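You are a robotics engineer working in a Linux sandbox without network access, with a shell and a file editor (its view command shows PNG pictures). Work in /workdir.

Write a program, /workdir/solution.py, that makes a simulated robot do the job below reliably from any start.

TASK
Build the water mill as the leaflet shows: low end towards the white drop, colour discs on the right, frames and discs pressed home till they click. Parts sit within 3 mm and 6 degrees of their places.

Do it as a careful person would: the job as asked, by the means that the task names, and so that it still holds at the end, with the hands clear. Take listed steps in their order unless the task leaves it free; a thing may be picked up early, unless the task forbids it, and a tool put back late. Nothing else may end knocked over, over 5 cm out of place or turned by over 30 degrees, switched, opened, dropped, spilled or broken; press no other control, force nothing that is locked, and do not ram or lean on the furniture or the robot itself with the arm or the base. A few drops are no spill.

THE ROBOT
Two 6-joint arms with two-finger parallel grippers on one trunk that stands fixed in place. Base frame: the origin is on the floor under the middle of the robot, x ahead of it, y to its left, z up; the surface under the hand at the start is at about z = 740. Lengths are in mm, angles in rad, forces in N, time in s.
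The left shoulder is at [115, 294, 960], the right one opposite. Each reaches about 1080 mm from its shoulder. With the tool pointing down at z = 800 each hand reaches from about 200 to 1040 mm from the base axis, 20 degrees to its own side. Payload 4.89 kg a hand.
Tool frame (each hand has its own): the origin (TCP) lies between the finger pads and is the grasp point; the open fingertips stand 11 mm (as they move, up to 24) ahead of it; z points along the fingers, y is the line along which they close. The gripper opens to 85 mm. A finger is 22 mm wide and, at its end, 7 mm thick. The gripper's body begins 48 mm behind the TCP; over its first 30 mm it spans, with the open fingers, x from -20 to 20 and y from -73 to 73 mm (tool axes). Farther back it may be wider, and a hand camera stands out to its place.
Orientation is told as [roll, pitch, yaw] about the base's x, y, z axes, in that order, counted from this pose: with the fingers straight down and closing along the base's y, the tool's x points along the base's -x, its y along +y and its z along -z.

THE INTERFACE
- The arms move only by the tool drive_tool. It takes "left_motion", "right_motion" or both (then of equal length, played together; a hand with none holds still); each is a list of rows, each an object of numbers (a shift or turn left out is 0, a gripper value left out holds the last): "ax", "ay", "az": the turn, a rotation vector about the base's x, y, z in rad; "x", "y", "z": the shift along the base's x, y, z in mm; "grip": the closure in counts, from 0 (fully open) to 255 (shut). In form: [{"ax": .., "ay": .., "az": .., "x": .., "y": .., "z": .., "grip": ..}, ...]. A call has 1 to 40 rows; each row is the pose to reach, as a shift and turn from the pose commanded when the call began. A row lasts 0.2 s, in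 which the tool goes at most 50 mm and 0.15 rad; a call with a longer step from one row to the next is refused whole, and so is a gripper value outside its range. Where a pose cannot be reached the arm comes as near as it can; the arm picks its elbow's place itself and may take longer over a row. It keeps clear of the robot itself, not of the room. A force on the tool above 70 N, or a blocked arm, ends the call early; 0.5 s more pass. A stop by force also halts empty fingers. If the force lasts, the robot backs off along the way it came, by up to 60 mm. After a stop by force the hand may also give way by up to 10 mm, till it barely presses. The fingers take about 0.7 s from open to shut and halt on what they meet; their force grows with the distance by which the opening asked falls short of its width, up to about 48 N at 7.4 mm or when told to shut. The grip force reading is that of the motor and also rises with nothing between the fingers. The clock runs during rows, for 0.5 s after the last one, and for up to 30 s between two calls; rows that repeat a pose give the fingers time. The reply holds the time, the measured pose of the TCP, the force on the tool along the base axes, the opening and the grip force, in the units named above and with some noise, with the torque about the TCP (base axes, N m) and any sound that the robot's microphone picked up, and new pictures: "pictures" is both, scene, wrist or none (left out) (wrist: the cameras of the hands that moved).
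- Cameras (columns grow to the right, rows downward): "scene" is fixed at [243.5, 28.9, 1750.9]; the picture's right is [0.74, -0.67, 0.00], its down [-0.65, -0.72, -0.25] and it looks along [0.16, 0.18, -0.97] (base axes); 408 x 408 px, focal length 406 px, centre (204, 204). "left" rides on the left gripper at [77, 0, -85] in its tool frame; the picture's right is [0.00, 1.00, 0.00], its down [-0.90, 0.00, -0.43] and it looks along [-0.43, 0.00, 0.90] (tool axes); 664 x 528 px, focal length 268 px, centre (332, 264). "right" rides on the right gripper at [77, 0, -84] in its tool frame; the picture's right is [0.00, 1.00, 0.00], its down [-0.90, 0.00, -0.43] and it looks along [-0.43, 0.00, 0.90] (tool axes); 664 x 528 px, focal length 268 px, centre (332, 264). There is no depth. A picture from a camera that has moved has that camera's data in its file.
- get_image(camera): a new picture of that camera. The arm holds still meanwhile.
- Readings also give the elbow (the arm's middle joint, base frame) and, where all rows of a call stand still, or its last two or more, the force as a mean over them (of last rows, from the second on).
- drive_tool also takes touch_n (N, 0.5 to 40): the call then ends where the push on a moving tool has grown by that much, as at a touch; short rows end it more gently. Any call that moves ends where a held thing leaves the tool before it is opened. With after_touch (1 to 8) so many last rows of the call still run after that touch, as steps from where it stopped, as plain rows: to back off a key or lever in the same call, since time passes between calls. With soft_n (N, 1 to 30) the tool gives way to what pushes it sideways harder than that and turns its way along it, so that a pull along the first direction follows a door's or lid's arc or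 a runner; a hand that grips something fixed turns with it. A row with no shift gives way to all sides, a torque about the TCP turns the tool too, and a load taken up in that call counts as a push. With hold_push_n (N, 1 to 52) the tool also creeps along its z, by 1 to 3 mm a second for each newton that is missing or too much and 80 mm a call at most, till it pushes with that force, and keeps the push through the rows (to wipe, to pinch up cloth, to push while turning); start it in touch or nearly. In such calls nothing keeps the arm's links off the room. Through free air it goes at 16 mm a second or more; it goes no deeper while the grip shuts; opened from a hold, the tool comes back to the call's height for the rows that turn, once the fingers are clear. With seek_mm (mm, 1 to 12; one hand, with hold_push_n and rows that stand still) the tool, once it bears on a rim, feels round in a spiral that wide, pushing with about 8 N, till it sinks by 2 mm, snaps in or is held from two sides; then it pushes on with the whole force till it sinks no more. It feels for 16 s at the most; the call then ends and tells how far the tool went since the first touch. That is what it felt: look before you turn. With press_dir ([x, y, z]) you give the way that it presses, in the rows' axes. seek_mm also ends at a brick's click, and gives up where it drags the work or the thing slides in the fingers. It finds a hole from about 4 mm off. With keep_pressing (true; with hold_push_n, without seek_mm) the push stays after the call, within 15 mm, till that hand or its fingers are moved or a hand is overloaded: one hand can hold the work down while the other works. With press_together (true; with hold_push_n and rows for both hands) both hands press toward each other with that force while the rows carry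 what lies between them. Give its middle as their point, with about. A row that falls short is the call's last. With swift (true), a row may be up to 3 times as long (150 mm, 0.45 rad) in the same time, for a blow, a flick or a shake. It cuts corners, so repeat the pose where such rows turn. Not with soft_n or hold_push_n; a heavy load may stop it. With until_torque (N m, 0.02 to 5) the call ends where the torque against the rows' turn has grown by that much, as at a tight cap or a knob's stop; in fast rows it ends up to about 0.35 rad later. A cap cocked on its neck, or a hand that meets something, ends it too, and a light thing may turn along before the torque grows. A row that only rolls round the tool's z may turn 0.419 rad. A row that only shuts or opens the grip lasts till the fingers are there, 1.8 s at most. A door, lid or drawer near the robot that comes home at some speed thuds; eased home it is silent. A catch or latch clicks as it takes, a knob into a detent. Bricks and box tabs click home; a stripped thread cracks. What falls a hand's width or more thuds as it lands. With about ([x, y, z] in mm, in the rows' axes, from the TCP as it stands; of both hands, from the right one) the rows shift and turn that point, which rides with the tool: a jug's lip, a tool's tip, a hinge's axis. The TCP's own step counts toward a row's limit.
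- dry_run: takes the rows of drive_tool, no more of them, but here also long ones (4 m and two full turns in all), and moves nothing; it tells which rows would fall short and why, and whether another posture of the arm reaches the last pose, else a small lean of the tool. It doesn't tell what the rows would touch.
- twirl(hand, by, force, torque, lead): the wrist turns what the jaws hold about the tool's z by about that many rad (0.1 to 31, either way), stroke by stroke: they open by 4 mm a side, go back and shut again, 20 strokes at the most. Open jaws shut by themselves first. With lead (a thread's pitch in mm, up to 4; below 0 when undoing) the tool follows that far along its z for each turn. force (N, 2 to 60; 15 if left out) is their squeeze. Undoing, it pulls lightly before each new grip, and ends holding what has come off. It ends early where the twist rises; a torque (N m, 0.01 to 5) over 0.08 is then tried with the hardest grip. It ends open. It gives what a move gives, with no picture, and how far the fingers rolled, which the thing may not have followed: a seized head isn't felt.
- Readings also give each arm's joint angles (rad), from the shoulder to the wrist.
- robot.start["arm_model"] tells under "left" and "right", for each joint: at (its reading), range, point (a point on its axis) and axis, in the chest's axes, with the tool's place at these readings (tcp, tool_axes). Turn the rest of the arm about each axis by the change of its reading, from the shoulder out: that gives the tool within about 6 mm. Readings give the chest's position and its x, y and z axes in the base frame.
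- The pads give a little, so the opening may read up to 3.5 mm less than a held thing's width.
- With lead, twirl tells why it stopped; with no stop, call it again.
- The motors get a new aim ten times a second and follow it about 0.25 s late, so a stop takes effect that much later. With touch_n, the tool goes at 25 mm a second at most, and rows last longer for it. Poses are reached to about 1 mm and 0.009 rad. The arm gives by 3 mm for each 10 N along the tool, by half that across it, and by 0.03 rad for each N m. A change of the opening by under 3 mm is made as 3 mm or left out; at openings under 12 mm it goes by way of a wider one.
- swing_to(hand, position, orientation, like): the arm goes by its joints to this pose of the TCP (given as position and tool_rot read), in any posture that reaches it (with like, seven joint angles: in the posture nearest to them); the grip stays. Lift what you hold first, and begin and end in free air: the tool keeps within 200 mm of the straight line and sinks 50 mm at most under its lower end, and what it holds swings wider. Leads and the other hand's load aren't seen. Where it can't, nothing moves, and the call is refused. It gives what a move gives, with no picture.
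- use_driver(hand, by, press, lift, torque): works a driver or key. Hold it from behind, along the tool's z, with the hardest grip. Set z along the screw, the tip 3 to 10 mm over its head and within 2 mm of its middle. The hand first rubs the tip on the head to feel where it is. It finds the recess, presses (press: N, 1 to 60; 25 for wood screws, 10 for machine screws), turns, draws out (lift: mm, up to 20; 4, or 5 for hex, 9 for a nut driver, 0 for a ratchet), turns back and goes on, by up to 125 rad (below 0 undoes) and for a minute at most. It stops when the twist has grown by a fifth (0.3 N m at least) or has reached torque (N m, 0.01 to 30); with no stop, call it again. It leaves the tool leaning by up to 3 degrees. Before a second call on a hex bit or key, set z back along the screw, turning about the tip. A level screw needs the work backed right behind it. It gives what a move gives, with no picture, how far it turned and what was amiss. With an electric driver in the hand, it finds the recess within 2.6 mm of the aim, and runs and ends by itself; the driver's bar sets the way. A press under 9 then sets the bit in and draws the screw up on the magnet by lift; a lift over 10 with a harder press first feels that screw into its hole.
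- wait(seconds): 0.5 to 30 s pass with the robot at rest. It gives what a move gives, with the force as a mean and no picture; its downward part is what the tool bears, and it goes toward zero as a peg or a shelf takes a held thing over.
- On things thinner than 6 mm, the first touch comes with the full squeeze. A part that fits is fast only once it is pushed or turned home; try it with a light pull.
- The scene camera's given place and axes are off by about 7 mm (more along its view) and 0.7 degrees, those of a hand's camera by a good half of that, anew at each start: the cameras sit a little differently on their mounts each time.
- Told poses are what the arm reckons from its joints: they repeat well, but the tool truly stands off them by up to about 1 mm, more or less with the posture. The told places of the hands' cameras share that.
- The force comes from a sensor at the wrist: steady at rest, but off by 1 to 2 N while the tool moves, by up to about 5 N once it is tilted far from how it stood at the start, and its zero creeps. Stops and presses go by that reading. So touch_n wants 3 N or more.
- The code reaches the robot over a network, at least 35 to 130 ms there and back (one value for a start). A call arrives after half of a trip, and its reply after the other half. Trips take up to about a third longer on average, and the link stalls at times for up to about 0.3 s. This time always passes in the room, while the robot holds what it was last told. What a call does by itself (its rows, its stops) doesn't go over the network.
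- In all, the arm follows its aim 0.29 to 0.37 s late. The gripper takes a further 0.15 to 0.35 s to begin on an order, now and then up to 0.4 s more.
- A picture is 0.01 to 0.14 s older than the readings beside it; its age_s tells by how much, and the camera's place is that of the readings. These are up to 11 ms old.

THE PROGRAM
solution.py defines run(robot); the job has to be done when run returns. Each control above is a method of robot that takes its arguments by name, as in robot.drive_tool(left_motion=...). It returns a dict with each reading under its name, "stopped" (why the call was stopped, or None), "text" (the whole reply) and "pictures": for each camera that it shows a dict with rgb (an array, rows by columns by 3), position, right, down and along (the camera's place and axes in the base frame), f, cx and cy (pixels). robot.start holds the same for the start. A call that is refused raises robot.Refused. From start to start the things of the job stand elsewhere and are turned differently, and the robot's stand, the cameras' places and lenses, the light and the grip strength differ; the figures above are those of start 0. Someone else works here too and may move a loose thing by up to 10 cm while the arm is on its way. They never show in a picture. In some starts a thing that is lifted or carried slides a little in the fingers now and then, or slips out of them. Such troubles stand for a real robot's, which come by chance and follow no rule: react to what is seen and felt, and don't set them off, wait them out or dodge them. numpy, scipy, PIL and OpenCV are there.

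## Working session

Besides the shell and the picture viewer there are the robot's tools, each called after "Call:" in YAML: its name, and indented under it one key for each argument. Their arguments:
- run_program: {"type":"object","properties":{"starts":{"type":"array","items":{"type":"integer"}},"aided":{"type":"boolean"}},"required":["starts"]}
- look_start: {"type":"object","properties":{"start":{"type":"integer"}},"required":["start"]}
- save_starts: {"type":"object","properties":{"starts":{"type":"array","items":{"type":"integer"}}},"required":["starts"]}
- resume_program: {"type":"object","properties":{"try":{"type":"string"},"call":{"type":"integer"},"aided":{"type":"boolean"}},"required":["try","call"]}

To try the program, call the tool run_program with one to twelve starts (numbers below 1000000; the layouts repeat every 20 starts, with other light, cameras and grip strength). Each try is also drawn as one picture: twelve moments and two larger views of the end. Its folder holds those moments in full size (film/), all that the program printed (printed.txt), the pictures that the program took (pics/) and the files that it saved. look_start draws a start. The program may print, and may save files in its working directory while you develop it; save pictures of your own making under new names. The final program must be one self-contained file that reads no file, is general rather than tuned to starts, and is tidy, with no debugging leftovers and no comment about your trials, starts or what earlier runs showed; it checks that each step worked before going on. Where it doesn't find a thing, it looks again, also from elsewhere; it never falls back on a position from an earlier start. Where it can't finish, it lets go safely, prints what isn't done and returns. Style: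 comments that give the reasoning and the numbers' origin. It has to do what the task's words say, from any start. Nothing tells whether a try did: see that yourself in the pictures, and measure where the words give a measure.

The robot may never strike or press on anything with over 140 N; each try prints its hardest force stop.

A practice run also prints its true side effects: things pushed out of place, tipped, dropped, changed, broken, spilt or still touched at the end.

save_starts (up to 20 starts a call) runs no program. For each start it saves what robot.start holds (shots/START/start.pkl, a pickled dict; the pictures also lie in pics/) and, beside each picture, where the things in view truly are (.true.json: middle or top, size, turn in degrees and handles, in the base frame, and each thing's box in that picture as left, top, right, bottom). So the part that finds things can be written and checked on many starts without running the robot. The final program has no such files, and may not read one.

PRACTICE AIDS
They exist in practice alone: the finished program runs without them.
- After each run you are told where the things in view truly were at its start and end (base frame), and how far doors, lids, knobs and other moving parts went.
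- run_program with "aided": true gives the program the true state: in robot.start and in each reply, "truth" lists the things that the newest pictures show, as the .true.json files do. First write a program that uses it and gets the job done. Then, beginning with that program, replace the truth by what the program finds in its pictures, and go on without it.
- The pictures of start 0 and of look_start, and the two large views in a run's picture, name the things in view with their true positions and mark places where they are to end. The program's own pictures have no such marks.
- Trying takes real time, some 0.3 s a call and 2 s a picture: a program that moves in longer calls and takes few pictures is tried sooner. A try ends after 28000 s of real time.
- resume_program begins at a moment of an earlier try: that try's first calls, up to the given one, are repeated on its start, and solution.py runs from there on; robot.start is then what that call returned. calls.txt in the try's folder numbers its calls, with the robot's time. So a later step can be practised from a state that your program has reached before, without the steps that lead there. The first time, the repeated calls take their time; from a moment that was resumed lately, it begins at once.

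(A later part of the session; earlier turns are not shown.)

```bash
cd /workdir && ls && wc -l src/* && cat dev/mockall.sh && cat src/40_arms.py
```

```text
all.txt
dev
m.png
m1.png
pics
runs
shots
solution.py
src
start0
   120 src/10_geometry.py
   248 src/20_shapes.py
   457 src/30_vision.py
   390 src/40_arms.py
   391 src/50_bench.py
   153 src/55_grips.py
   445 src/60_job.py
  2204 total
cd /workdir; (python3 dev/mock.py 0 1 2 3 4 5 6 7 8 9 > /tmp/m1.txt 2>&1 &  python3 dev/mock.py 10 11 12 13 14 15 16 17 18 19 > /tmp/m2.txt 2>&1; wait); cat /tmp/m1.txt /tmp/m2.txt
# ---------------------------------------------------------------------- arms

DOWN = pose(axes=np.diag([-1.0, 1.0, -1.0]))    # the tool at roll = pitch = yaw = 0
# The hand camera in the tool's axes, from the robot's description.
CAMERA = pose((77, 0, -85), np.array([[0, 1, 0], [-0.9018, 0, -0.4321], [-0.4321, 0, 0.9018]]).T)
FULL_OPENING = 85.0
ROLL_RANGE = 2.98       # of the last joint, which stops at 3.05


def tip_ahead(opening):
    """How far the fingertips stand ahead of the TCP: they swing on 55.5 mm links."""
    return -31 + np.sqrt(55.5 ** 2 - (opening / 2 - 6.5) ** 2)


def give(T, force):
    """How far beyond what it rests on the tool has to aim, to press with a force.

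    The arm gives more along the tool than across it; the mm for each newton are
    measured ones, with the pads and the wrist's turn.
    """
    return 0.26 * force + 0.2 * (force @ T[:3, 2]) * T[:3, 2]


def leaning(lean, towards, spin=0.0):
    """A tool that points down, leaning by some degrees towards a heading.

    With no spin its camera is on the lower side and it closes level.
    """
    return spun("z", towards) @ spun("y", -lean) @ spun("z", spin) @ DOWN


def posture(side, T):
    """Joint angles and balls (x, y, z, radius) of an arm for a tool pose, or None.

    The link lengths are those of robot.start["arm_model"]; the elbow is up.
    `side` is -1 for the left arm and 1 for the right.
    """
    base, z = np.array([60, -420 * side, 960.0]), T[:3, 2]
    wrist = T[:3, 3] - 241.8 * z
    x, y = (wrist - base)[:2]
    if np.hypot(x, y) < 200:
        return None
    yaw = np.arctan2(y, x) - side * np.arcsin(134 / np.hypot(x, y))
    ahead = np.array([np.cos(yaw), np.sin(yaw), 0])
    left = np.array([-ahead[1], ahead[0], 0])
    inward, link = side * left, unit(np.cross(z, left))
    bend = wrist - 100 * link
    forearm_end = bend - 127 * inward
    x, y = (forearm_end - base) @ ahead, forearm_end[2] - base[2]
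    cosine = (x * x + y * y - 425 ** 2 - 392 ** 2) / (2 * 425 * 392)
    # Stay off the stretched and the folded elbow, and off the straight wrist.
    if not -0.86 < cosine < 0.93 or abs(z @ left) > 0.93:
        return None
    q3 = np.arccos(cosine)
    q2 = np.arctan2(x, y) - np.arctan2(392 * np.sin(q3), 425 + 392 * cosine)
    q4 = np.pi / 2 + q2 + q3 - np.arctan2(link @ ahead, link[2])
    angles = np.array([side * yaw, q2, q3, (q4 + 1.3) % (2 * np.pi) - 1.3, np.arccos(z @ inward),
                       side * np.arctan2(link @ T[:3, 1], -link @ T[:3, 0])])
    elbow = base + 425 * (np.sin(q2) * ahead + np.cos(q2) * UP)
    # The radii have 5 mm to spare, since a link, unlike a finger, feels nothing of what it meets.
    links = [(base + 138 * inward, elbow + 138 * inward, 62, 7),
             (elbow + 27 * inward, elbow + 147 * inward, 65, 3),
             (elbow + 7 * inward, forearm_end, 48, 9),
             (forearm_end - 20 * inward, bend, 49, 4),
             (bend, wrist + 10 * link, 49, 3),
             (wrist - 20 * z, wrist + 150 * z, 45, 5)]
    balls = [np.insert(np.linspace(a, b, count), 3, radius, axis=1) for a, b, radius, count in links]
    return angles, np.vstack(balls)


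def gripper_balls(T, opening):
    """Balls that cover the gripper and its camera."""
    half, tip = opening / 2, tip_ahead(opening)
    balls = [(0, 0, -70, 30), (77, 0, -85, 20), (50, 0, -100, 18)]
    for s in (-1, 1):
        balls += [(x, s * (half + 3.5), tip - back, 4) for x in (-7.5, 7.5) for back in (4, 14)]
        balls += [(x, s * (half + 7), tip - 27, 8) for x in (-5, 5)]
        balls += [(0, s * (half + 13), tip - 43, 15), (0, s * (half / 2 + 33), -42, 17),
                  (0, s * (half / 6 + 47), -62, 20)]
    balls = np.array(balls)
    return np.c_[apply(T, balls[:, :3]), balls[:, 3]]


def skin_balls(shape, T):
    return np.insert(apply(T, shape.skin), 3, 1, axis=1)


class Hand:
    """What is known of one hand: measured pose T, commanded pose `aim`, its load."""

    def __init__(self, name, reply):
        self.name, self.side = name, -1 if name == "left" else 1
        self.cast, self.mount = colour_cast([reply["pictures"][name]]), np.eye(4)
        self.load, self.hold, self.width, self.parting = None, None, None, None
        self.read(reply)
        self.aim, self.samples, self.last_in_reach = self.T, 1, self.T

    def read(self, reply):
        axes = Rotation.from_euler("xyz", reply[self.name + "_tool_rot"]).as_matrix()
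        self.T = pose(reply[self.name + "_position"], axes) @ DOWN
        self.force = np.array(reply[self.name + "_ft_force"])
        self.opening = reply[self.name + "_opening"]

    def track(self, sent):
        """Keeps `aim` up to date; `sent` is None if the robot changed it by itself.

        Rows count from the commanded pose, which is not told. The measured pose
        scatters round it by up to 1 mm, so free readings are averaged in.
        """
        if self.balls(self.aim) is not None:
            self.last_in_reach = self.aim
        if sent is None:
            self.aim, self.samples = self.T, 1
            return
        self.aim = sent
        distance, angle = gap(self.T, sent)
        if distance < 2 and angle < 0.015 and norm(self.force) < 6:
            self.samples = min(self.samples + 1, 8)
            self.aim = blend(sent, self.T, 1 / self.samples)

    def carry(self, thing):
        """Notes how a thing sits in the fingers; None when it has been let go."""
        self.load, self.hold = thing, thing and inv(self.T) @ thing.T

    def fingers(self):
        tip, half = tip_ahead(self.opening), self.opening / 2
        pads = [(box(-12, 12, s * (half - 1), s * (half + 12), tip - 60, tip + 1), "dark", None) for s in (-1, 1)]
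        return Thing(Shape("fingers", pads), self.T)

    def pads(self):
        """The dark inner faces of the fingers; only their far and end edges show sharply."""
        tip, pieces = tip_ahead(self.opening), []
        outline = [(-11, tip - 32), (-11, tip - 2.5), (-8.5, tip), (8, tip), (8, tip - 32)]
        for side in (-1, 1):
            y = side * self.opening / 2
            pieces += [(prism(outline, 1, y, y + 0.1 * side), "dark", 0),
                       (box(7, 9, y - 0.5, y + 0.5, tip - 33, tip + 1), "dark", None),
                       (box(-12, 9, y - 0.5, y + 0.5, tip - 33, tip - 31), "dark", None)]
        return Thing(Shape("pads", pieces, "dark", spacing=1.0), self.T)

    def can_follow(self, poses):
        """Whether no joint jumps along a path, as it would past the end of its range."""
        arms = [posture(self.side, T) for T in poses]
        return None not in arms and np.abs(np.diff([angles for angles, _ in arms], axis=0)).max() < 0.7

    def balls(self, T, opening=None, laden=True):
        """The balls of arm, gripper and load at a pose; None if it is out of reach."""
        arm = posture(self.side, T)
        if arm is None or abs(arm[0][5]) > ROLL_RANGE:
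            return None
        balls = [arm[1], gripper_balls(T, self.opening if opening is None else opening)]
        if laden and self.load:
            balls.append(skin_balls(self.load.shape, T @ self.hold))
        return np.vstack(balls)


def blend(A, B, share):
    """The pose a share of the way from A to B."""
    axes = turn(share * turn_of(B[:3, :3] @ A[:3, :3].T)) @ A[:3, :3]
    return pose(A[:3, 3] + share * (B[:3, 3] - A[:3, 3]), axes)


def line(A, B, pace=40.0, swing=0.13):
    """Rows straight from A to B, of at most `pace` mm and `swing` rad each."""
    distance, angle = gap(A, B)
    count = max(1, int(np.ceil(max(distance / pace, angle / swing))))
    return [blend(A, B, (k + 1) / count) for k in range(count)]


def sweep(A, B, extra_turns, pace):
    """Rows from A to B that tip the tool's z the short way and roll it either way."""
    across = np.cross(A[:3, 2], B[:3, 2])
    tilt = unit(across) * np.arctan2(norm(across), A[:3, 2] @ B[:3, 2])
    roll = turn_of((turn(tilt) @ A[:3, :3]).T @ B[:3, :3])[2]
    roll -= extra_turns * 2 * np.pi * np.sign(roll)
    count = max(1, int(np.ceil(max(gap(A, B)[0] / pace, np.hypot(norm(tilt), roll) / 0.14))))
    return [pose(A[:3, 3] + t * (B[:3, 3] - A[:3, 3]), turn(t * tilt) @ A[:3, :3] @ turn([0, 0, t * roll]))
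            for t in np.arange(1, count + 1) / count]


def room_between(a, b):
    """The least distance between two sets of balls."""
    return (norm(a[:, None, :3] - b[:, :3], axis=2) - a[:, 3:] - b[:, 3]).min()


class Obstacles:
    """Convex blocks and balls, to measure an arm's distance from."""

    def __init__(self, blocks, balls=None):
        self.blocks, self.planes, self.balls = blocks, np.vstack(blocks), balls
        self.starts = np.cumsum([0] + [len(block) for block in blocks[:-1]])

    def distance(self, balls):
        """The least distance of some balls; -inf for None, a pose out of reach."""
        if balls is None:
            return -np.inf
        heights = balls[:, :3] @ self.planes[:, :3].T + self.planes[:, 3]
        least = (np.maximum.reduceat(heights, self.starts, axis=1) - balls[:, 3:]).min()
        return least if self.balls is None else min(least, room_between(balls, self.balls))

    def let_pass(self, stations, margin, ends=(np.inf, np.inf)):
        """Whether balls that move through some stations keep a margin all the way.

        At the two ends they need only keep `ends`, and a quarter more for each mm
        further on. No step is so long that they could jump a thin wall.
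        """
        if any(balls is None for balls in stations):
            return False
        lengths = [norm(b - a, axis=1).max() + 1e-3 for a, b in zip(stations, stations[1:])]
        marks, gone = np.r_[0, np.cumsum(lengths)], 0.0
        while gone < marks[-1]:
            k = np.searchsorted(marks, gone, side="right") - 1
            balls = stations[k] + (gone - marks[k]) / lengths[k] * (stations[k + 1] - stations[k])
            needed = min(margin, ends[0] + gone / 4, ends[1] + (marks[-1] - gone) / 4)
            spare = self.distance(balls) - needed
            if spare < -1:
                return False
            gone += max(spare, 4.0)
        return True


class Rig:
    """Moves the hands, keeping them clear of the room, the things and each other."""

    MARGIN = 12.0   # kept free on the way; the arms cut corners by a few mm

    def __init__(self, robot):
        self.robot = robot
        self.left, self.right = Hand("left", robot.start), Hand("right", robot.start)
        self.things, self.room, self.clicks = [], [], 0

    def other(self, hand):
        return self.right if hand is self.left else self.left

    def obstacles(self, hand, ignore=()):
        blocks = list(self.room)
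        for thing in self.things:
            if thing is not hand.load and thing not in ignore:
                blocks += thing.blocks()
        other = self.other(hand)
        balls = other.balls(other.T, laden=False)
        return Obstacles(blocks, np.array([[*other.T[:3, 3], 250.0]]) if balls is None else balls)

    def rows(self, hand, poses, grip=None):
        rows, turned = [], np.zeros(3)
        for T in poses:
            # Past half a turn, the rotation vector has to go on growing rather than flip.
            short = turn_of(T[:3, :3] @ hand.aim[:3, :3].T)
            turned = min(short, short - 2 * np.pi * unit(short), key=lambda v: norm(v - turned))
            values = np.r_[T[:3, 3] - hand.aim[:3, 3], turned]
            rows.append(dict(zip(("x", "y", "z", "ax", "ay", "az"), map(float, values))))
            if grip is not None:
                rows[-1]["grip"] = int(round(255 * (1 - np.clip(grip / FULL_OPENING, 0, 1))))
        return rows

    def drive(self, paths, grip=None, **options):
        """Plays poses for one or both hands ({hand: poses}); `grip` is an opening."""
        motions = {hand.name + "_motion": self.rows(hand, poses, grip) for hand, poses in paths.items()}
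        try:
            reply = self.robot.drive_tool(**motions, **options)
        except self.robot.Refused as refusal:
            raise Trouble(f"a move was refused: {refusal}")
        for hand in (self.left, self.right):
            hand.read(reply)
        self.clicks += any(sound in str(reply.get("heard")) for sound in ("snap", "click"))
        for hand, poses in paths.items():
            # Only a force holds a hand far off its aim.
            astray = gap(hand.T, poses[-1])[0] > 8 and norm(hand.force) < 8
            own = astray or reply["stopped"] or "out of reach" in reply["text"]
            hand.track(None if own else poses[-1])
        for hand in (hand for hand in paths if hand.load):
            load = hand.load
            load.T = hand.T @ hand.hold
            if "left the tool" in str(reply["stopped"]) or hand.opening < hand.width - 5:
                self.things.remove(load)
                hand.carry(None)
                raise Trouble(f"the {load.shape.name} has left the fingers")
        return reply

    def follow(self, hand, poses, grip=None):
        """Plays a path through free air, and makes sure that the hand arrived."""
        for first in range(0, len(poses), 20):
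            part = poses[first:first + 20]
            reply = self.drive({hand: part}, grip)
            if reply["stopped"] or gap(hand.T, part[-1])[0] > 6:
                hand.track(None)
                raise Trouble(f"the {hand.name} hand fell short: {reply['stopped'] or 'out of reach'}")

    def slide(self, hand, goal, pace=20.0):
        """Goes straight to a pose close by, on a way that the caller knows to be free."""
        self.follow(hand, line(hand.aim, goal, pace) + [goal])

    def feel(self, hand, goal, force, pace=5.0):
        """Goes straight towards a pose until it touches with a force; tells if it did."""
        poses = line(hand.aim, goal, max(pace, gap(hand.aim, goal)[0] / 38))
        return bool(self.drive({hand: poses}, touch_n=force)["stopped"])

    def grip(self, hand, opening):
        self.drive({hand: [hand.aim] * 2}, opening)

    def reachable(self, hand, poses):
        """Asks the robot, which also knows where it would meet itself."""
        some = poses[::-1][::len(poses) // 30 + 1][::-1]
        try:
            text = self.robot.dry_run(**{hand.name + "_motion": self.rows(hand, some)})["text"]
        except self.robot.Refused:
            return False
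        return "short" not in text

    def routes(self, hand, goal, opening=None):
        """Clear paths to a pose that go up, across and down; the lower and straighter ones first."""
        start, obstacles = hand.aim, self.obstacles(hand)
        opening, pace = max(hand.opening, opening or 0), 35.0 if hand.load else 48.0

        def room(T):
            return obstacles.distance(hand.balls(T, opening))

        def passes(poses, *limits):
            return obstacles.let_pass([hand.balls(T, opening) for T in poses], *limits)

        if room(goal) < 0:
            return
        # Straight up and down, the hand may stay as close to things as it is at the ends.
        close = min(room(start), 3), min(room(goal), 3)
        top, levels = max(start[2, 3], goal[2, 3]), [(start, goal)]
        rises = [(top + more - start[2, 3], top + more - goal[2, 3])
                 for more in (0, 15, 30, 45, 60, 80, 100, 125, 150, 180, 230)]
        # Far out the arm cannot get as high as close by, so the way across may have to slope.
        for first, last in rises + [(50, 0), (0, 50), (50, 50), (110, 0), (0, 110)]:
            A, B = shift(z=first) @ start, shift(z=last) @ goal
            if passes([start] + line(start, A), close[0]) and passes([B] + line(B, goal), close[1]):
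                levels.append((A, B))
        # Without a straight way, go by a place nearer to the robot.
        middle = (start[:2, 3] + goal[:2, 3]) / 2
        for via, (A, B), extra_turns in itertools.product(
                (None, middle - [90, 0], (480, -120 * hand.side), (380, -250 * hand.side)), levels, (0, 1)):
            across = sweep(A, B, extra_turns, pace)
            if via is not None:
                across = detour(A, across, np.r_[via, max(A[2, 3], B[2, 3])], pace)
            # The arm lags by a row or two, so it waits at the corners.
            up = line(start, A, pace) + [A, A] if A[2, 3] > start[2, 3] + 1 else []
            down = [B, B] + line(B, goal, pace) if B[2, 3] > goal[2, 3] + 1 else []
            path = up + across + down + [goal]
            if passes([A] + across, self.MARGIN, (room(A), room(B))) and hand.can_follow([start] + path):
                yield path

    def travel(self, hand, goal, opening=None):
        """Goes to a pose by a clear path; tells whether there was one."""
        if hand.balls(hand.aim) is None:    # a short move has taken it to the edge of its reach
            self.slide(hand, hand.last_in_reach)
        for path in itertools.islice(self.routes(hand, goal, opening), 4):
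            if self.reachable(hand, path):
                self.follow(hand, path, opening)
                return True
        return False

    def look(self, hand):
        picture = self.robot.get_image(camera=hand.name)["pictures"][hand.name]
        view = View(picture, hand.cast, hand.mount)
        view.hiders, view.pads = [self.left.fingers(), self.right.fingers()], hand.pads()
        return view

    def look_at(self, hand, point, sights):
        """A view of a point from the first sight (heading, elevation, distance) in reach."""
        obstacles = self.obstacles(hand)
        for (towards, elevation, distance), roll in itertools.product(sights, (0, 35, -35)):
            # The point goes 12 degrees off the picture's middle, away from the fingers.
            sight = spun("z", towards) @ spun("y", 90 + elevation) @ spun("z", roll + 90)
            camera = shift(*point) @ sight @ shift(z=-distance) @ spun("x", -12)
            T = camera @ inv(CAMERA)
            if obstacles.distance(hand.balls(T, FULL_OPENING)) > self.MARGIN and self.travel(hand, T):
                if hand.opening < FULL_OPENING - 5:     # open fingers hide least
                    self.grip(hand, FULL_OPENING)
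                return self.look(hand)
        return None


def detour(start, poses, via, pace):
    """The turns of a path, played along two straight legs through a place."""
    corners = np.array([start[:3, 3], via, poses[-1][:3, 3]])
    lengths = np.r_[0, np.cumsum(norm(np.diff(corners, axis=0), axis=1))]
    poses, count = [start] + poses, max(len(poses), int(np.ceil(lengths[-1] / pace)))
    path = []
    for t in np.arange(1, count + 1) / count:
        k = min(int(t * (len(poses) - 1)), len(poses) - 2)
        axes = blend(poses[k], poses[k + 1], t * (len(poses) - 1) - k)[:3, :3]
        path.append(pose([np.interp(t * lengths[-1], lengths, c) for c in corners.T], axes))
    return path
```

```bash
cd /workdir && cat src/60_job.py
```

```text
# ------------------------------------------------------------------- the job

def way_out(T):
    """The way on which open fingers at a pose pass what is between them: steeply up if they point down."""
    return unit(UP - T[2, 1] * T[:3, 1]) if T[2, 2] < -0.45 else -T[:3, 2]


class Job(Bench):
    """The left hand places all parts; the right one helps to press the discs on, and to change grips."""

    SETBACKS = 12       # after so many the job is given up
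    HANDS_APART = 6.0   # at a hand-over; the two arms' told places differ by up to 2 mm
    MEETING_PLACES = ((0, -130, 220), (0, -130, 320), (-70, -200, 280), (70, -200, 280))    # from the basin

    def __init__(self, robot):
        super().__init__(robot)
        self.places, self.misses = leaflet(), []

    # ---- choosing grips

    def free_goals(self, place):
        return [goal for goal in place.goals if not any(
            t.shape is place.shape and norm(t.place - apply(self.basin.T, goal[:3, 3])) < 20 for t in self.mill)]

    def plan(self, hand, place, thing):
        """For each grip, the goals at which the hand is clear with it, the best first.

        The best is where the tool is most upright and, of the two slots, the one
        further from the rack: so no frame has to be carried over the other.
        """
        obstacles, free, plans = self.obstacles(hand, [thing]), self.free_goals(place), {}
        shifts = [shift(), shift(*place.exit), shift(*place.way * (place.entry + 20))]
        for grip in place.grips:
            def rank(goal):
                return round((goal @ grip.T)[2, 2], 3), (self.basin.T @ goal)[1, 3]

            goals = [goal for goal in sorted(free, key=rank)[:5] if all(
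                obstacles.distance(hand.balls(self.basin.T @ S @ goal @ grip.T, grip.parting, laden=False)) > 3
                for S in shifts)]
            if goals:
                plans[grip] = goals
        return plans

    def usable(self, hand, thing, grips, T=None):
        """The grips that have room at a thing (if it lay at T), each with an opening and a way out."""
        T = thing.T if T is None else T
        around, itself = self.obstacles(hand, [thing]), Obstacles(Thing(thing.shape, T).blocks())
        choices = [(grip, grip.opening) for grip in grips]
        if hand is self.left:   # it sees where it grasps, so in a tight place 2.5 mm at each finger will do
            choices += [(grip, grip.width + 5) for grip in grips if grip.opening > grip.width + 6]
        for grip, opening in choices:
            tool = T @ grip.T
            # What lies on something is taken from above, and squeezed from its sides.
            if thing is not self.other(hand).load and (tool[2, 2] > -0.45 or abs(tool[2, 1]) > 0.72):
                continue
            snug = np.clip(itself.distance(gripper_balls(tool, opening)), -2, 2) - 0.7
            # The hand has to get out upwards with the part, but the open fingers may come along the tool instead.
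            for way in (way_out(tool), -tool[:3, 2]):
                poses = [shift(*way * rise) @ tool for rise in (0, 6, 12, 18, 25, 35, 45)]
                if any(around.distance(hand.balls(at, opening, laden=False)) < 0.5 for at in poses):
                    break
                if all(itself.distance(gripper_balls(at, opening)) > snug for at in poses):
                    yield grip, opening, way
                    break

    def meetings(self, giver, grips):
        """Poses of a held part, each with a grip for the other hand that has room; the handiest first."""
        taker, thing, held = self.other(giver), giver.load, inv(giver.hold)
        fingers = gripper_balls(held, giver.opening + 14)
        grips = [grip for grip in grips if room_between(grip.balls, fingers) > self.HANDS_APART]
        # It is handiest if each tool points from its own shoulder down towards the part.
        turns = Rotation.random(1500, random_state=0).as_matrix()
        tools = np.array([held[:3, 2]] + [grip.T[:3, 2] for grip in grips]) @ turns.transpose(0, 2, 1)
        ease = tools[:, 1:] @ (0.3, 0.6 * taker.side, -0.74) + tools[:, :1] @ (0.3, 0.6 * giver.side, -0.74)
        ease -= np.linspace(0, 0.4, len(grips))     # the grips are listed by how well they hold
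        around = Obstacles(self.obstacles(giver).blocks)
        for k, (x, y, z) in itertools.product(np.argsort(-ease, axis=None)[:400], self.MEETING_PLACES):
            grip = grips[k % len(grips)]
            T = pose(self.basin.place + (x, y, z), turns[k // len(grips)]) @ shift(*-thing.shape.middle)
            tool, arm = T @ grip.T, giver.balls(T @ held, laden=False)
            ways = (taker.balls(shift(*way_out(tool) * back) @ tool, grip.opening) for back in (0, 20, 45))
            if min(around.distance(arm), around.distance(skin_balls(thing.shape, T))) > 25 and all(
                    around.distance(balls) > self.MARGIN and room_between(balls, arm) > self.HANDS_APART
                    for balls in ways):
                yield T, grip

    # ---- taking and putting down

    def take(self, hand, thing, grips):
        """Grasps a thing with the first grip that has room, looking again just before.

        Returns that grip, or None if none of them can be reached.
        """
        def above(rise):
            return shift(*way * rise) @ thing.T @ grip.T

        def doubts(grip):   # how often a like grip has missed; at a part as laid out, that is mostly chance
            return sum(name == thing.shape.name and norm((T - grip.T)[:3, 2]) < 0.45 and gap(T, grip.T)[0] < 15
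                       for name, T in self.misses) // (3 if thing.level else 1)

        for _ in range(5):
            for grip, opening, way in self.usable(hand, thing, sorted(grips, key=doubts)):
                if self.travel(hand, above(45), opening):
                    break
            else:
                return None
            if hand is self.left:   # the right camera's mount is not known so well
                self.refind(self.look(hand), thing)
            distance, angle = gap(hand.aim, above(45))
            if distance > 8 or angle > 0.1:
                continue
            self.slide(hand, above(35))
            if not self.feel(hand, above(0), 8) and gap(hand.T, above(0))[0] < 3:
                self.grip(hand, 0)
                if abs(hand.opening - grip.width) < 3:
                    hand.width, hand.parting = hand.opening, grip.parting
                    hand.carry(thing)
                    return grip
                self.grip(hand, opening)
            self.misses.append((thing.shape.name, grip.T))
            self.slide(hand, above(45))
        raise Trouble(f"the {thing.shape.name} could not be grasped")

    def lift(self, hand):
        """Lifts the load out of its stand. A fallen part may sag as it is lifted, so it is looked at."""
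        self.slide(hand, shift(z=25) @ hand.aim, 8)
        if not hand.load.level:
            self.measure(hand, with_mill=False)
        hand.load.level = False

    def let_go(self, hand, way):
        hand.carry(None)
        self.grip(hand, hand.parting)
        self.slide(hand, shift(*way) @ hand.aim, 12)

    def lodgings(self, hand, thing, hold, ways):
        """Free poses on the trays and in the basin at which the hand can set a thing down."""
        spots = [apply(tray.T, (x, y, 0))[:2].tolist() + [TRAY_FLOOR] for tray in self.trays.values()
                 for x in range(-105, 106, 35) for y in range(-80, 81, 40)]
        spots += [apply(self.basin.T, (x, 0, BASIN_FLOOR)) for x in (-40, 0, 40) if len(self.mill) < 3]
        spots += [apply(t.T, (0, 0, 16)) for t in self.things if t.shape is RACK]   # between its slots
        spots = sorted(np.array(spots), key=lambda spot: norm(spot - thing.middle))
        obstacles, shape = self.obstacles(hand, [thing]), thing.shape
        for rest, towards in itertools.product(ways, range(0, 360, 30)):
            centred = spun("z", towards + heading(self.basin.T)) @ rest @ shift(*-shape.middle)
            centred[2, 3] -= apply(centred, shape.corners)[:, 2].min()
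            tool = centred @ inv(hold)
            if tool[2, 2] > 0.3 or abs(tool[2, 1]) > 0.7:
                continue
            # Raised by 8 mm, the thing has to be 6 mm from all around it.
            free = (T for T in (shift(*spot) @ centred for spot in spots)
                    if obstacles.distance(skin_balls(shape, shift(z=8) @ T)) > 6
                    and obstacles.distance(hand.balls(T @ inv(hold), hand.parting, laden=False)) > 1)
            yield from itertools.islice(free, 4)

    def set_down(self, hand, poses):
        """Puts the load down at the first of some poses that can be reached; tells if it did."""
        for T in itertools.islice(poses, 8):
            tool = T @ inv(hand.hold)
            if self.travel(hand, shift(z=25) @ tool):
                self.feel(hand, shift(z=-5) @ tool, 4, 1.5)
                self.let_go(hand, 45 * way_out(tool))
                return True
        return False

    def pass_on(self, giver, grips):
        """Hands the load to the other hand, which takes it by one of some grips; gives that grip."""
        taker, thing = self.other(giver), giver.load
        for T, grip in itertools.islice(self.meetings(giver, grips), 12):
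            if not self.travel(giver, T @ inv(giver.hold)):
                continue
            self.measure(giver, with_mill=False)
            if self.take(taker, thing, [grip]):
                self.let_go(giver, -45 * giver.T[:3, 2])
                self.park(giver)
                return grip
            self.park(taker)
        raise Trouble(f"the hands cannot meet at the {thing.shape.name}")

    def nudge(self, thing, grips):
        """Pushes a fallen part, the shut fingertips at its edge, to where most of some grips have room."""
        hand, shape, back = self.left, thing.shape, inv(thing.T)
        around, pushes = self.obstacles(hand, [thing]), []
        for length, towards in itertools.product((45, 90), range(0, 360, 30)):
            way, across, _ = spun("z", towards)[:3, :3].T
            # It may slide down from what it lies on, but not up anything.
            if not around.let_pass([skin_balls(shape, shift(*way * gone + 6 * UP) @ thing.T)
                                    for gone in (20, length)], 1):
                continue
            room = len(list(self.usable(hand, thing, grips, shift(*length * way) @ thing.T)))
            # The further off its middle, the more it turns instead. Leaning fingers need a longer run-up.
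            for aside, run_up in itertools.product((0, 15, -15, 30, -30, 45, -45), (0, 14)):
                eye = thing.middle + aside * across + 2 * UP - 200 * way
                depth = shape.depth(apply(back, eye), back[None, :3, :3] @ way)[0][0]
                if room and depth < np.inf:
                    pushes.append((room / (20 + abs(aside)), eye + (depth - run_up) * way, way, length))
        turns = [leaning(lean, towards, spin) for lean in (0, 25, 45, 60) for towards in range(0, 360, 30)
                 for spin in (90, -90, 180)]
        for _, point, way, length in sorted(pushes, key=lambda push: -push[0]):
            ends = [shift(*point + gone * way) for gone in (-25, length)]
            T = self.poke(hand, point, way, (axes for axes in turns if around.let_pass(
                [hand.balls(end @ axes @ shift(z=-tip_ahead(0)), 0) for end in ends], 2)))
            if T is not None:
                self.feel(hand, shift(*length * way) @ T, 6)
                self.slide(hand, shift(*25 * UP - 15 * way) @ hand.aim)
                self.forget(thing)
                raise Trouble(f"the {shape.name} had to be pushed out of its corner")

    def pick_up(self, thing, place, plans, last):
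        """Gets a part into the left hand by a planned grip, if need be by way of the right hand.

        The `last` part of its kind is nudged if there is no room at it.
        """
        def apart(grip, others):
            return any(room_between(grip.balls, other.balls) > self.HANDS_APART for other in others)

        hand = self.left
        grip = self.take(hand, thing, plans)
        if grip:
            self.lift(hand)
            return grip
        # The right hand grasps blind, so its fingers have to open wide.
        spare = spare_grips(thing.shape)
        helps = [grip for grip in spare if grip.opening > grip.width + 15 and apart(grip, plans)]
        lifts = [grip for grip in place.grips + spare if apart(grip, helps)]
        if self.take(hand, thing, lifts):
            self.lift(hand)
            self.pass_on(hand, helps)
            return self.pass_on(self.right, plans)
        if last:
            self.nudge(thing, [*plans, *lifts])
        return None

    # ---- building

    def insert(self, hand, place, goals):
        """Brings the load to a goal, lined up by sight; where it catches, a little aside."""
        way, entry = place.way, place.entry
        u, v = np.eye(3)[np.abs(way) < 0.5]

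        def tool(offset):
            return self.basin.T @ shift(*offset) @ goal @ inv(hand.hold)

        for _ in range(4):
            for goal in goals:
                if self.travel(hand, tool(way * (entry + 20))):
                    break
            else:
                raise Trouble(f"there is no way to the {place.name}'s place")
            self.measure(hand)
            if gap(hand.aim, tool(way * (entry + 20)))[0] < 12:
                break
        # Downwards the touch tells the end. Sideways the mill slides before a touch
        # is felt, so the part first goes 5 mm in, and the picture tells if it caught.
        stages = (-3,) if way @ UP else (entry - 5, 0.5)
        try:
            # The parts find their way in from about 1 mm off.
            for a, b in ((0, 0), (0, 0), (0, 1), (0, -1), (1, 0), (-1, 0), (0, 2), (0, -2)):
                aside = 1.3 * (a * u + b * v)
                self.slide(hand, tool(aside + way * (entry + 5)))
                self.measure(hand)
                self.slide(hand, tool(aside + way * (entry + 2)))
                for height in stages:
                    self.feel(hand, tool(aside + way * height), 5, 1.2)
                    self.measure(hand)
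                    if (apply(inv(self.basin.T), hand.load.place) - goal[:3, 3]) @ way > max(height, 0) + 3:
                        break
                else:
                    return goal
            raise Trouble(f"the {place.name} does not go into its place")
        except Trouble:
            self.slide(hand, shift(*self.basin.T[:3, :3] @ way * (entry + 20)) @ hand.aim, 12)
            raise

    def press(self, place, pushes):
        """Presses harder step by step until it clicks, and eases off.

        `pushes` gives each hand's pose at the touch and the direction to press in.
        """
        def go(force):
            goals = {hand: shift(*give(T, force * way)) @ T for hand, (T, way) in pushes.items()}
            self.drive({hand: [blend(hand.aim, T, min(k / 5, 1)) for k in range(1, 8)] for hand, T in goals.items()})

        place.presses += 1
        try:
            for force in (12, 22, 32, 42, 51, 59):      # push fits take up to 45 N; about 0.9 of these arrive
                if not self.clicks:
                    go(force)
            go(0)
            self.drive({hand: [shift(*-back * way) @ T for back in (7, 15, 15)] for hand, (T, way) in pushes.items()})
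        finally:
            place.thing.fast = self.clicks > 0

    def poke(self, hand, point, way, turns):
        """Brings the shut fingertips 15 mm before a point, turned in one of some ways.

        Gives their pose at the touch, where their foremost edge is on the point; None if there is no way.
        """
        obstacles = self.obstacles(hand)
        for axes in turns:
            edges = apply(axes, [(x, 0, tip_ahead(0)) for x in (-11, 11)])
            T = shift(*point - edges[edges @ way > (edges @ way).max() - 1].mean(0)) @ axes
            before = shift(*-15 * way) @ T
            if obstacles.distance(hand.balls(before, 0)) > 6 and self.travel(hand, before, 0):
                return T
        return None

    def press_frame(self, place):
        """Presses on the front horn, over the slot's middle; held, it would slide and wedge a finger."""
        hand, towards = self.left, 90 + (heading(self.basin.T) + 90) % 180 - 90
        T = self.poke(hand, apply(place.thing.T, (0, 0, FRAME_TOP)), -UP,
                      [leaning(lean, towards, spin) for lean in (0, 20, -20, 40) for spin in (180, 0)])
        if T is None:
            raise Trouble(f"there is no way to press the {place.name}")
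        if not self.feel(hand, shift(z=-3) @ T, 5, 1.5):
            self.slide(hand, shift(z=15) @ T)
            raise Trouble(f"the {place.name} is not felt")
        self.press(place, {hand: (hand.aim, -UP)})
        # The hand that brings the next frame hides the basin, so this is the time to measure it.
        self.grip(hand, FULL_OPENING)
        if not self.fit_mill([self.look(hand)]):
            raise Trouble("the mill is not where it was")

    def press_disc(self, place):
        """The mill is light, so one hand presses the disc and the other the axle's far end."""
        x, _, z = place.goals[0][:3, 3]
        along = self.basin.T[:3, 1]
        ends = [((x, LONG_END + DISC_BORE - DISC_THICK - 1, z), along), ((x, SHORT_END, z), -along)]
        pushes = {}
        for hand, (point, way) in zip((self.left, self.right), sorted(ends, key=lambda end: end[1][1])):
            towards = np.degrees(np.arctan2(way[1], way[0]))
            turns = [pose(axes=turn(np.radians(roll) * hand.side * way)) @ leaning(lean, towards, spin)
                     for roll in (0, -25, 25, -45) for lean in (40, 32, 50, 25, 60) for spin in (0, 180)]
            pushes[hand] = self.poke(hand, apply(self.basin.T, point), way, turns), way
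            if pushes[hand][0] is None:
                raise Trouble(f"there is no way to press the {place.name}")
        self.drive({hand: [blend(hand.aim, T, min(k / 5, 1)) for k in range(1, 7)] for hand, (T, _) in pushes.items()})
        self.press(place, pushes)
        self.park(self.right)

    def fit_in(self, place, thing, goal):
        place.thing, thing.T = thing, self.basin.T @ goal
        self.mill.append(thing)

    def fetch(self, place):
        """Takes a part for a place and sets it in."""
        hand = self.left
        # A fallen part goes first, as it may lie on others. Else the nearest leaves the hand most room.
        parts = sorted(self.loose(place.shape), key=lambda t: (t.level, norm(t.middle[:2])))
        for thing in parts:
            plans = self.plan(hand, place, thing)
            grip = self.pick_up(thing, place, plans, thing is parts[-1])
            if grip:
                break
        else:
            raise Trouble(f"the {place.name} " + ("lies out of reach" if parts else "is not to be seen"))
        self.fit_in(place, thing, self.insert(hand, place, plans[grip]))
        self.let_go(hand, self.basin.T[:3, :3] @ place.exit)
        # The task allows 3 mm; a frame or a disc is yet to be pressed.
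        slack = 6 if place.clicks else 2.6
        view = self.look(hand)
        if self.misplaced([view], thing, slack):
            if self.misplaced([view] + self.look_round(thing.middle, 260, 2), thing, slack):
                self.forget(thing)
                raise Trouble(f"the {place.name} does not sit right")

    def is_done(self, place):
        return place.thing in self.mill and (place.thing.fast or not place.clicks or place.presses >= 3)

    def build(self, place):
        """Takes a place one step further."""
        if place.thing not in self.mill:
            place.presses = self.clicks = 0
            # A part that slipped out right over its place may have fallen into it.
            for thing, goal in itertools.product(self.loose(place.shape), self.free_goals(place)):
                distance, angle = gap(thing.T, self.basin.T @ goal)
                if distance < 3 and angle < (0.05 if place.shape.axis is None else 0.15):
                    return self.fit_in(place, thing, goal)
            self.fetch(place)
        elif place.shape is FRAME:
            self.press_frame(place)
        else:
            self.press_disc(place)

    def clear_hands(self):
        """Sets down what is held, and draws the right hand back."""
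        for hand in (hand for hand in (self.left, self.right) if hand.load):
            load = hand.load
            self.park(self.other(hand))
            if not self.set_down(hand, self.lodgings(hand, load, hand.hold, rests(load.shape))):
                self.feel(hand, shift(z=TABLE - 5 - apply(load.T, load.shape.corners)[:, 2].min()) @ hand.aim, 4)
                self.let_go(hand, 45 * way_out(hand.T))
            self.forget(load)
        self.park(self.right)

    def assemble(self):
        """Works through the leaflet; after each setback, and at the end, it looks everything over."""
        setbacks, surveyed, sure = 0, False, True
        while True:
            try:
                if not surveyed:
                    self.survey()
                    surveyed = True
                if not sure:
                    self.clear_hands()
                    self.review()
                    sure = True
                place = next((place for place in self.places if not self.is_done(place)), None)
                if place:
                    self.build(place)
                elif self.inspect():
                    return
            except Trouble as trouble:
                print(f"Setback: {trouble}.")
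                setbacks, sure = setbacks + 1, False
                if setbacks >= self.SETBACKS:
                    return

    def inspect(self):
        """Looks at the finished mill from three sides."""
        views = self.look_round(apply(self.basin.T, (0, 0, 170)), 330)
        for place in self.places:
            if views and not place.thing.fast and self.misplaced(views, place.thing, 3):
                self.forget(place.thing)
                raise Trouble(f"the {place.name} does not sit right")
        return True

    def finish(self):
        """Leaves the hands empty and clear, and tells what is not done."""
        try:
            self.clear_hands()
            self.park(self.left)
        except Trouble as trouble:
            print(f"Not clear: {trouble}.")
        undone = [f"the {place.name} is not " + ("pressed home" if place.thing in self.mill else "in its place")
                  for place in self.places if place.thing not in self.mill or place.clicks and not place.thing.fast]
        print("Not done: " + "; ".join(undone) + "." if undone else "The mill is built.")


def run(robot):
    job = Job(robot)
    try:
        job.assemble()
    finally:
        job.finish()
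```

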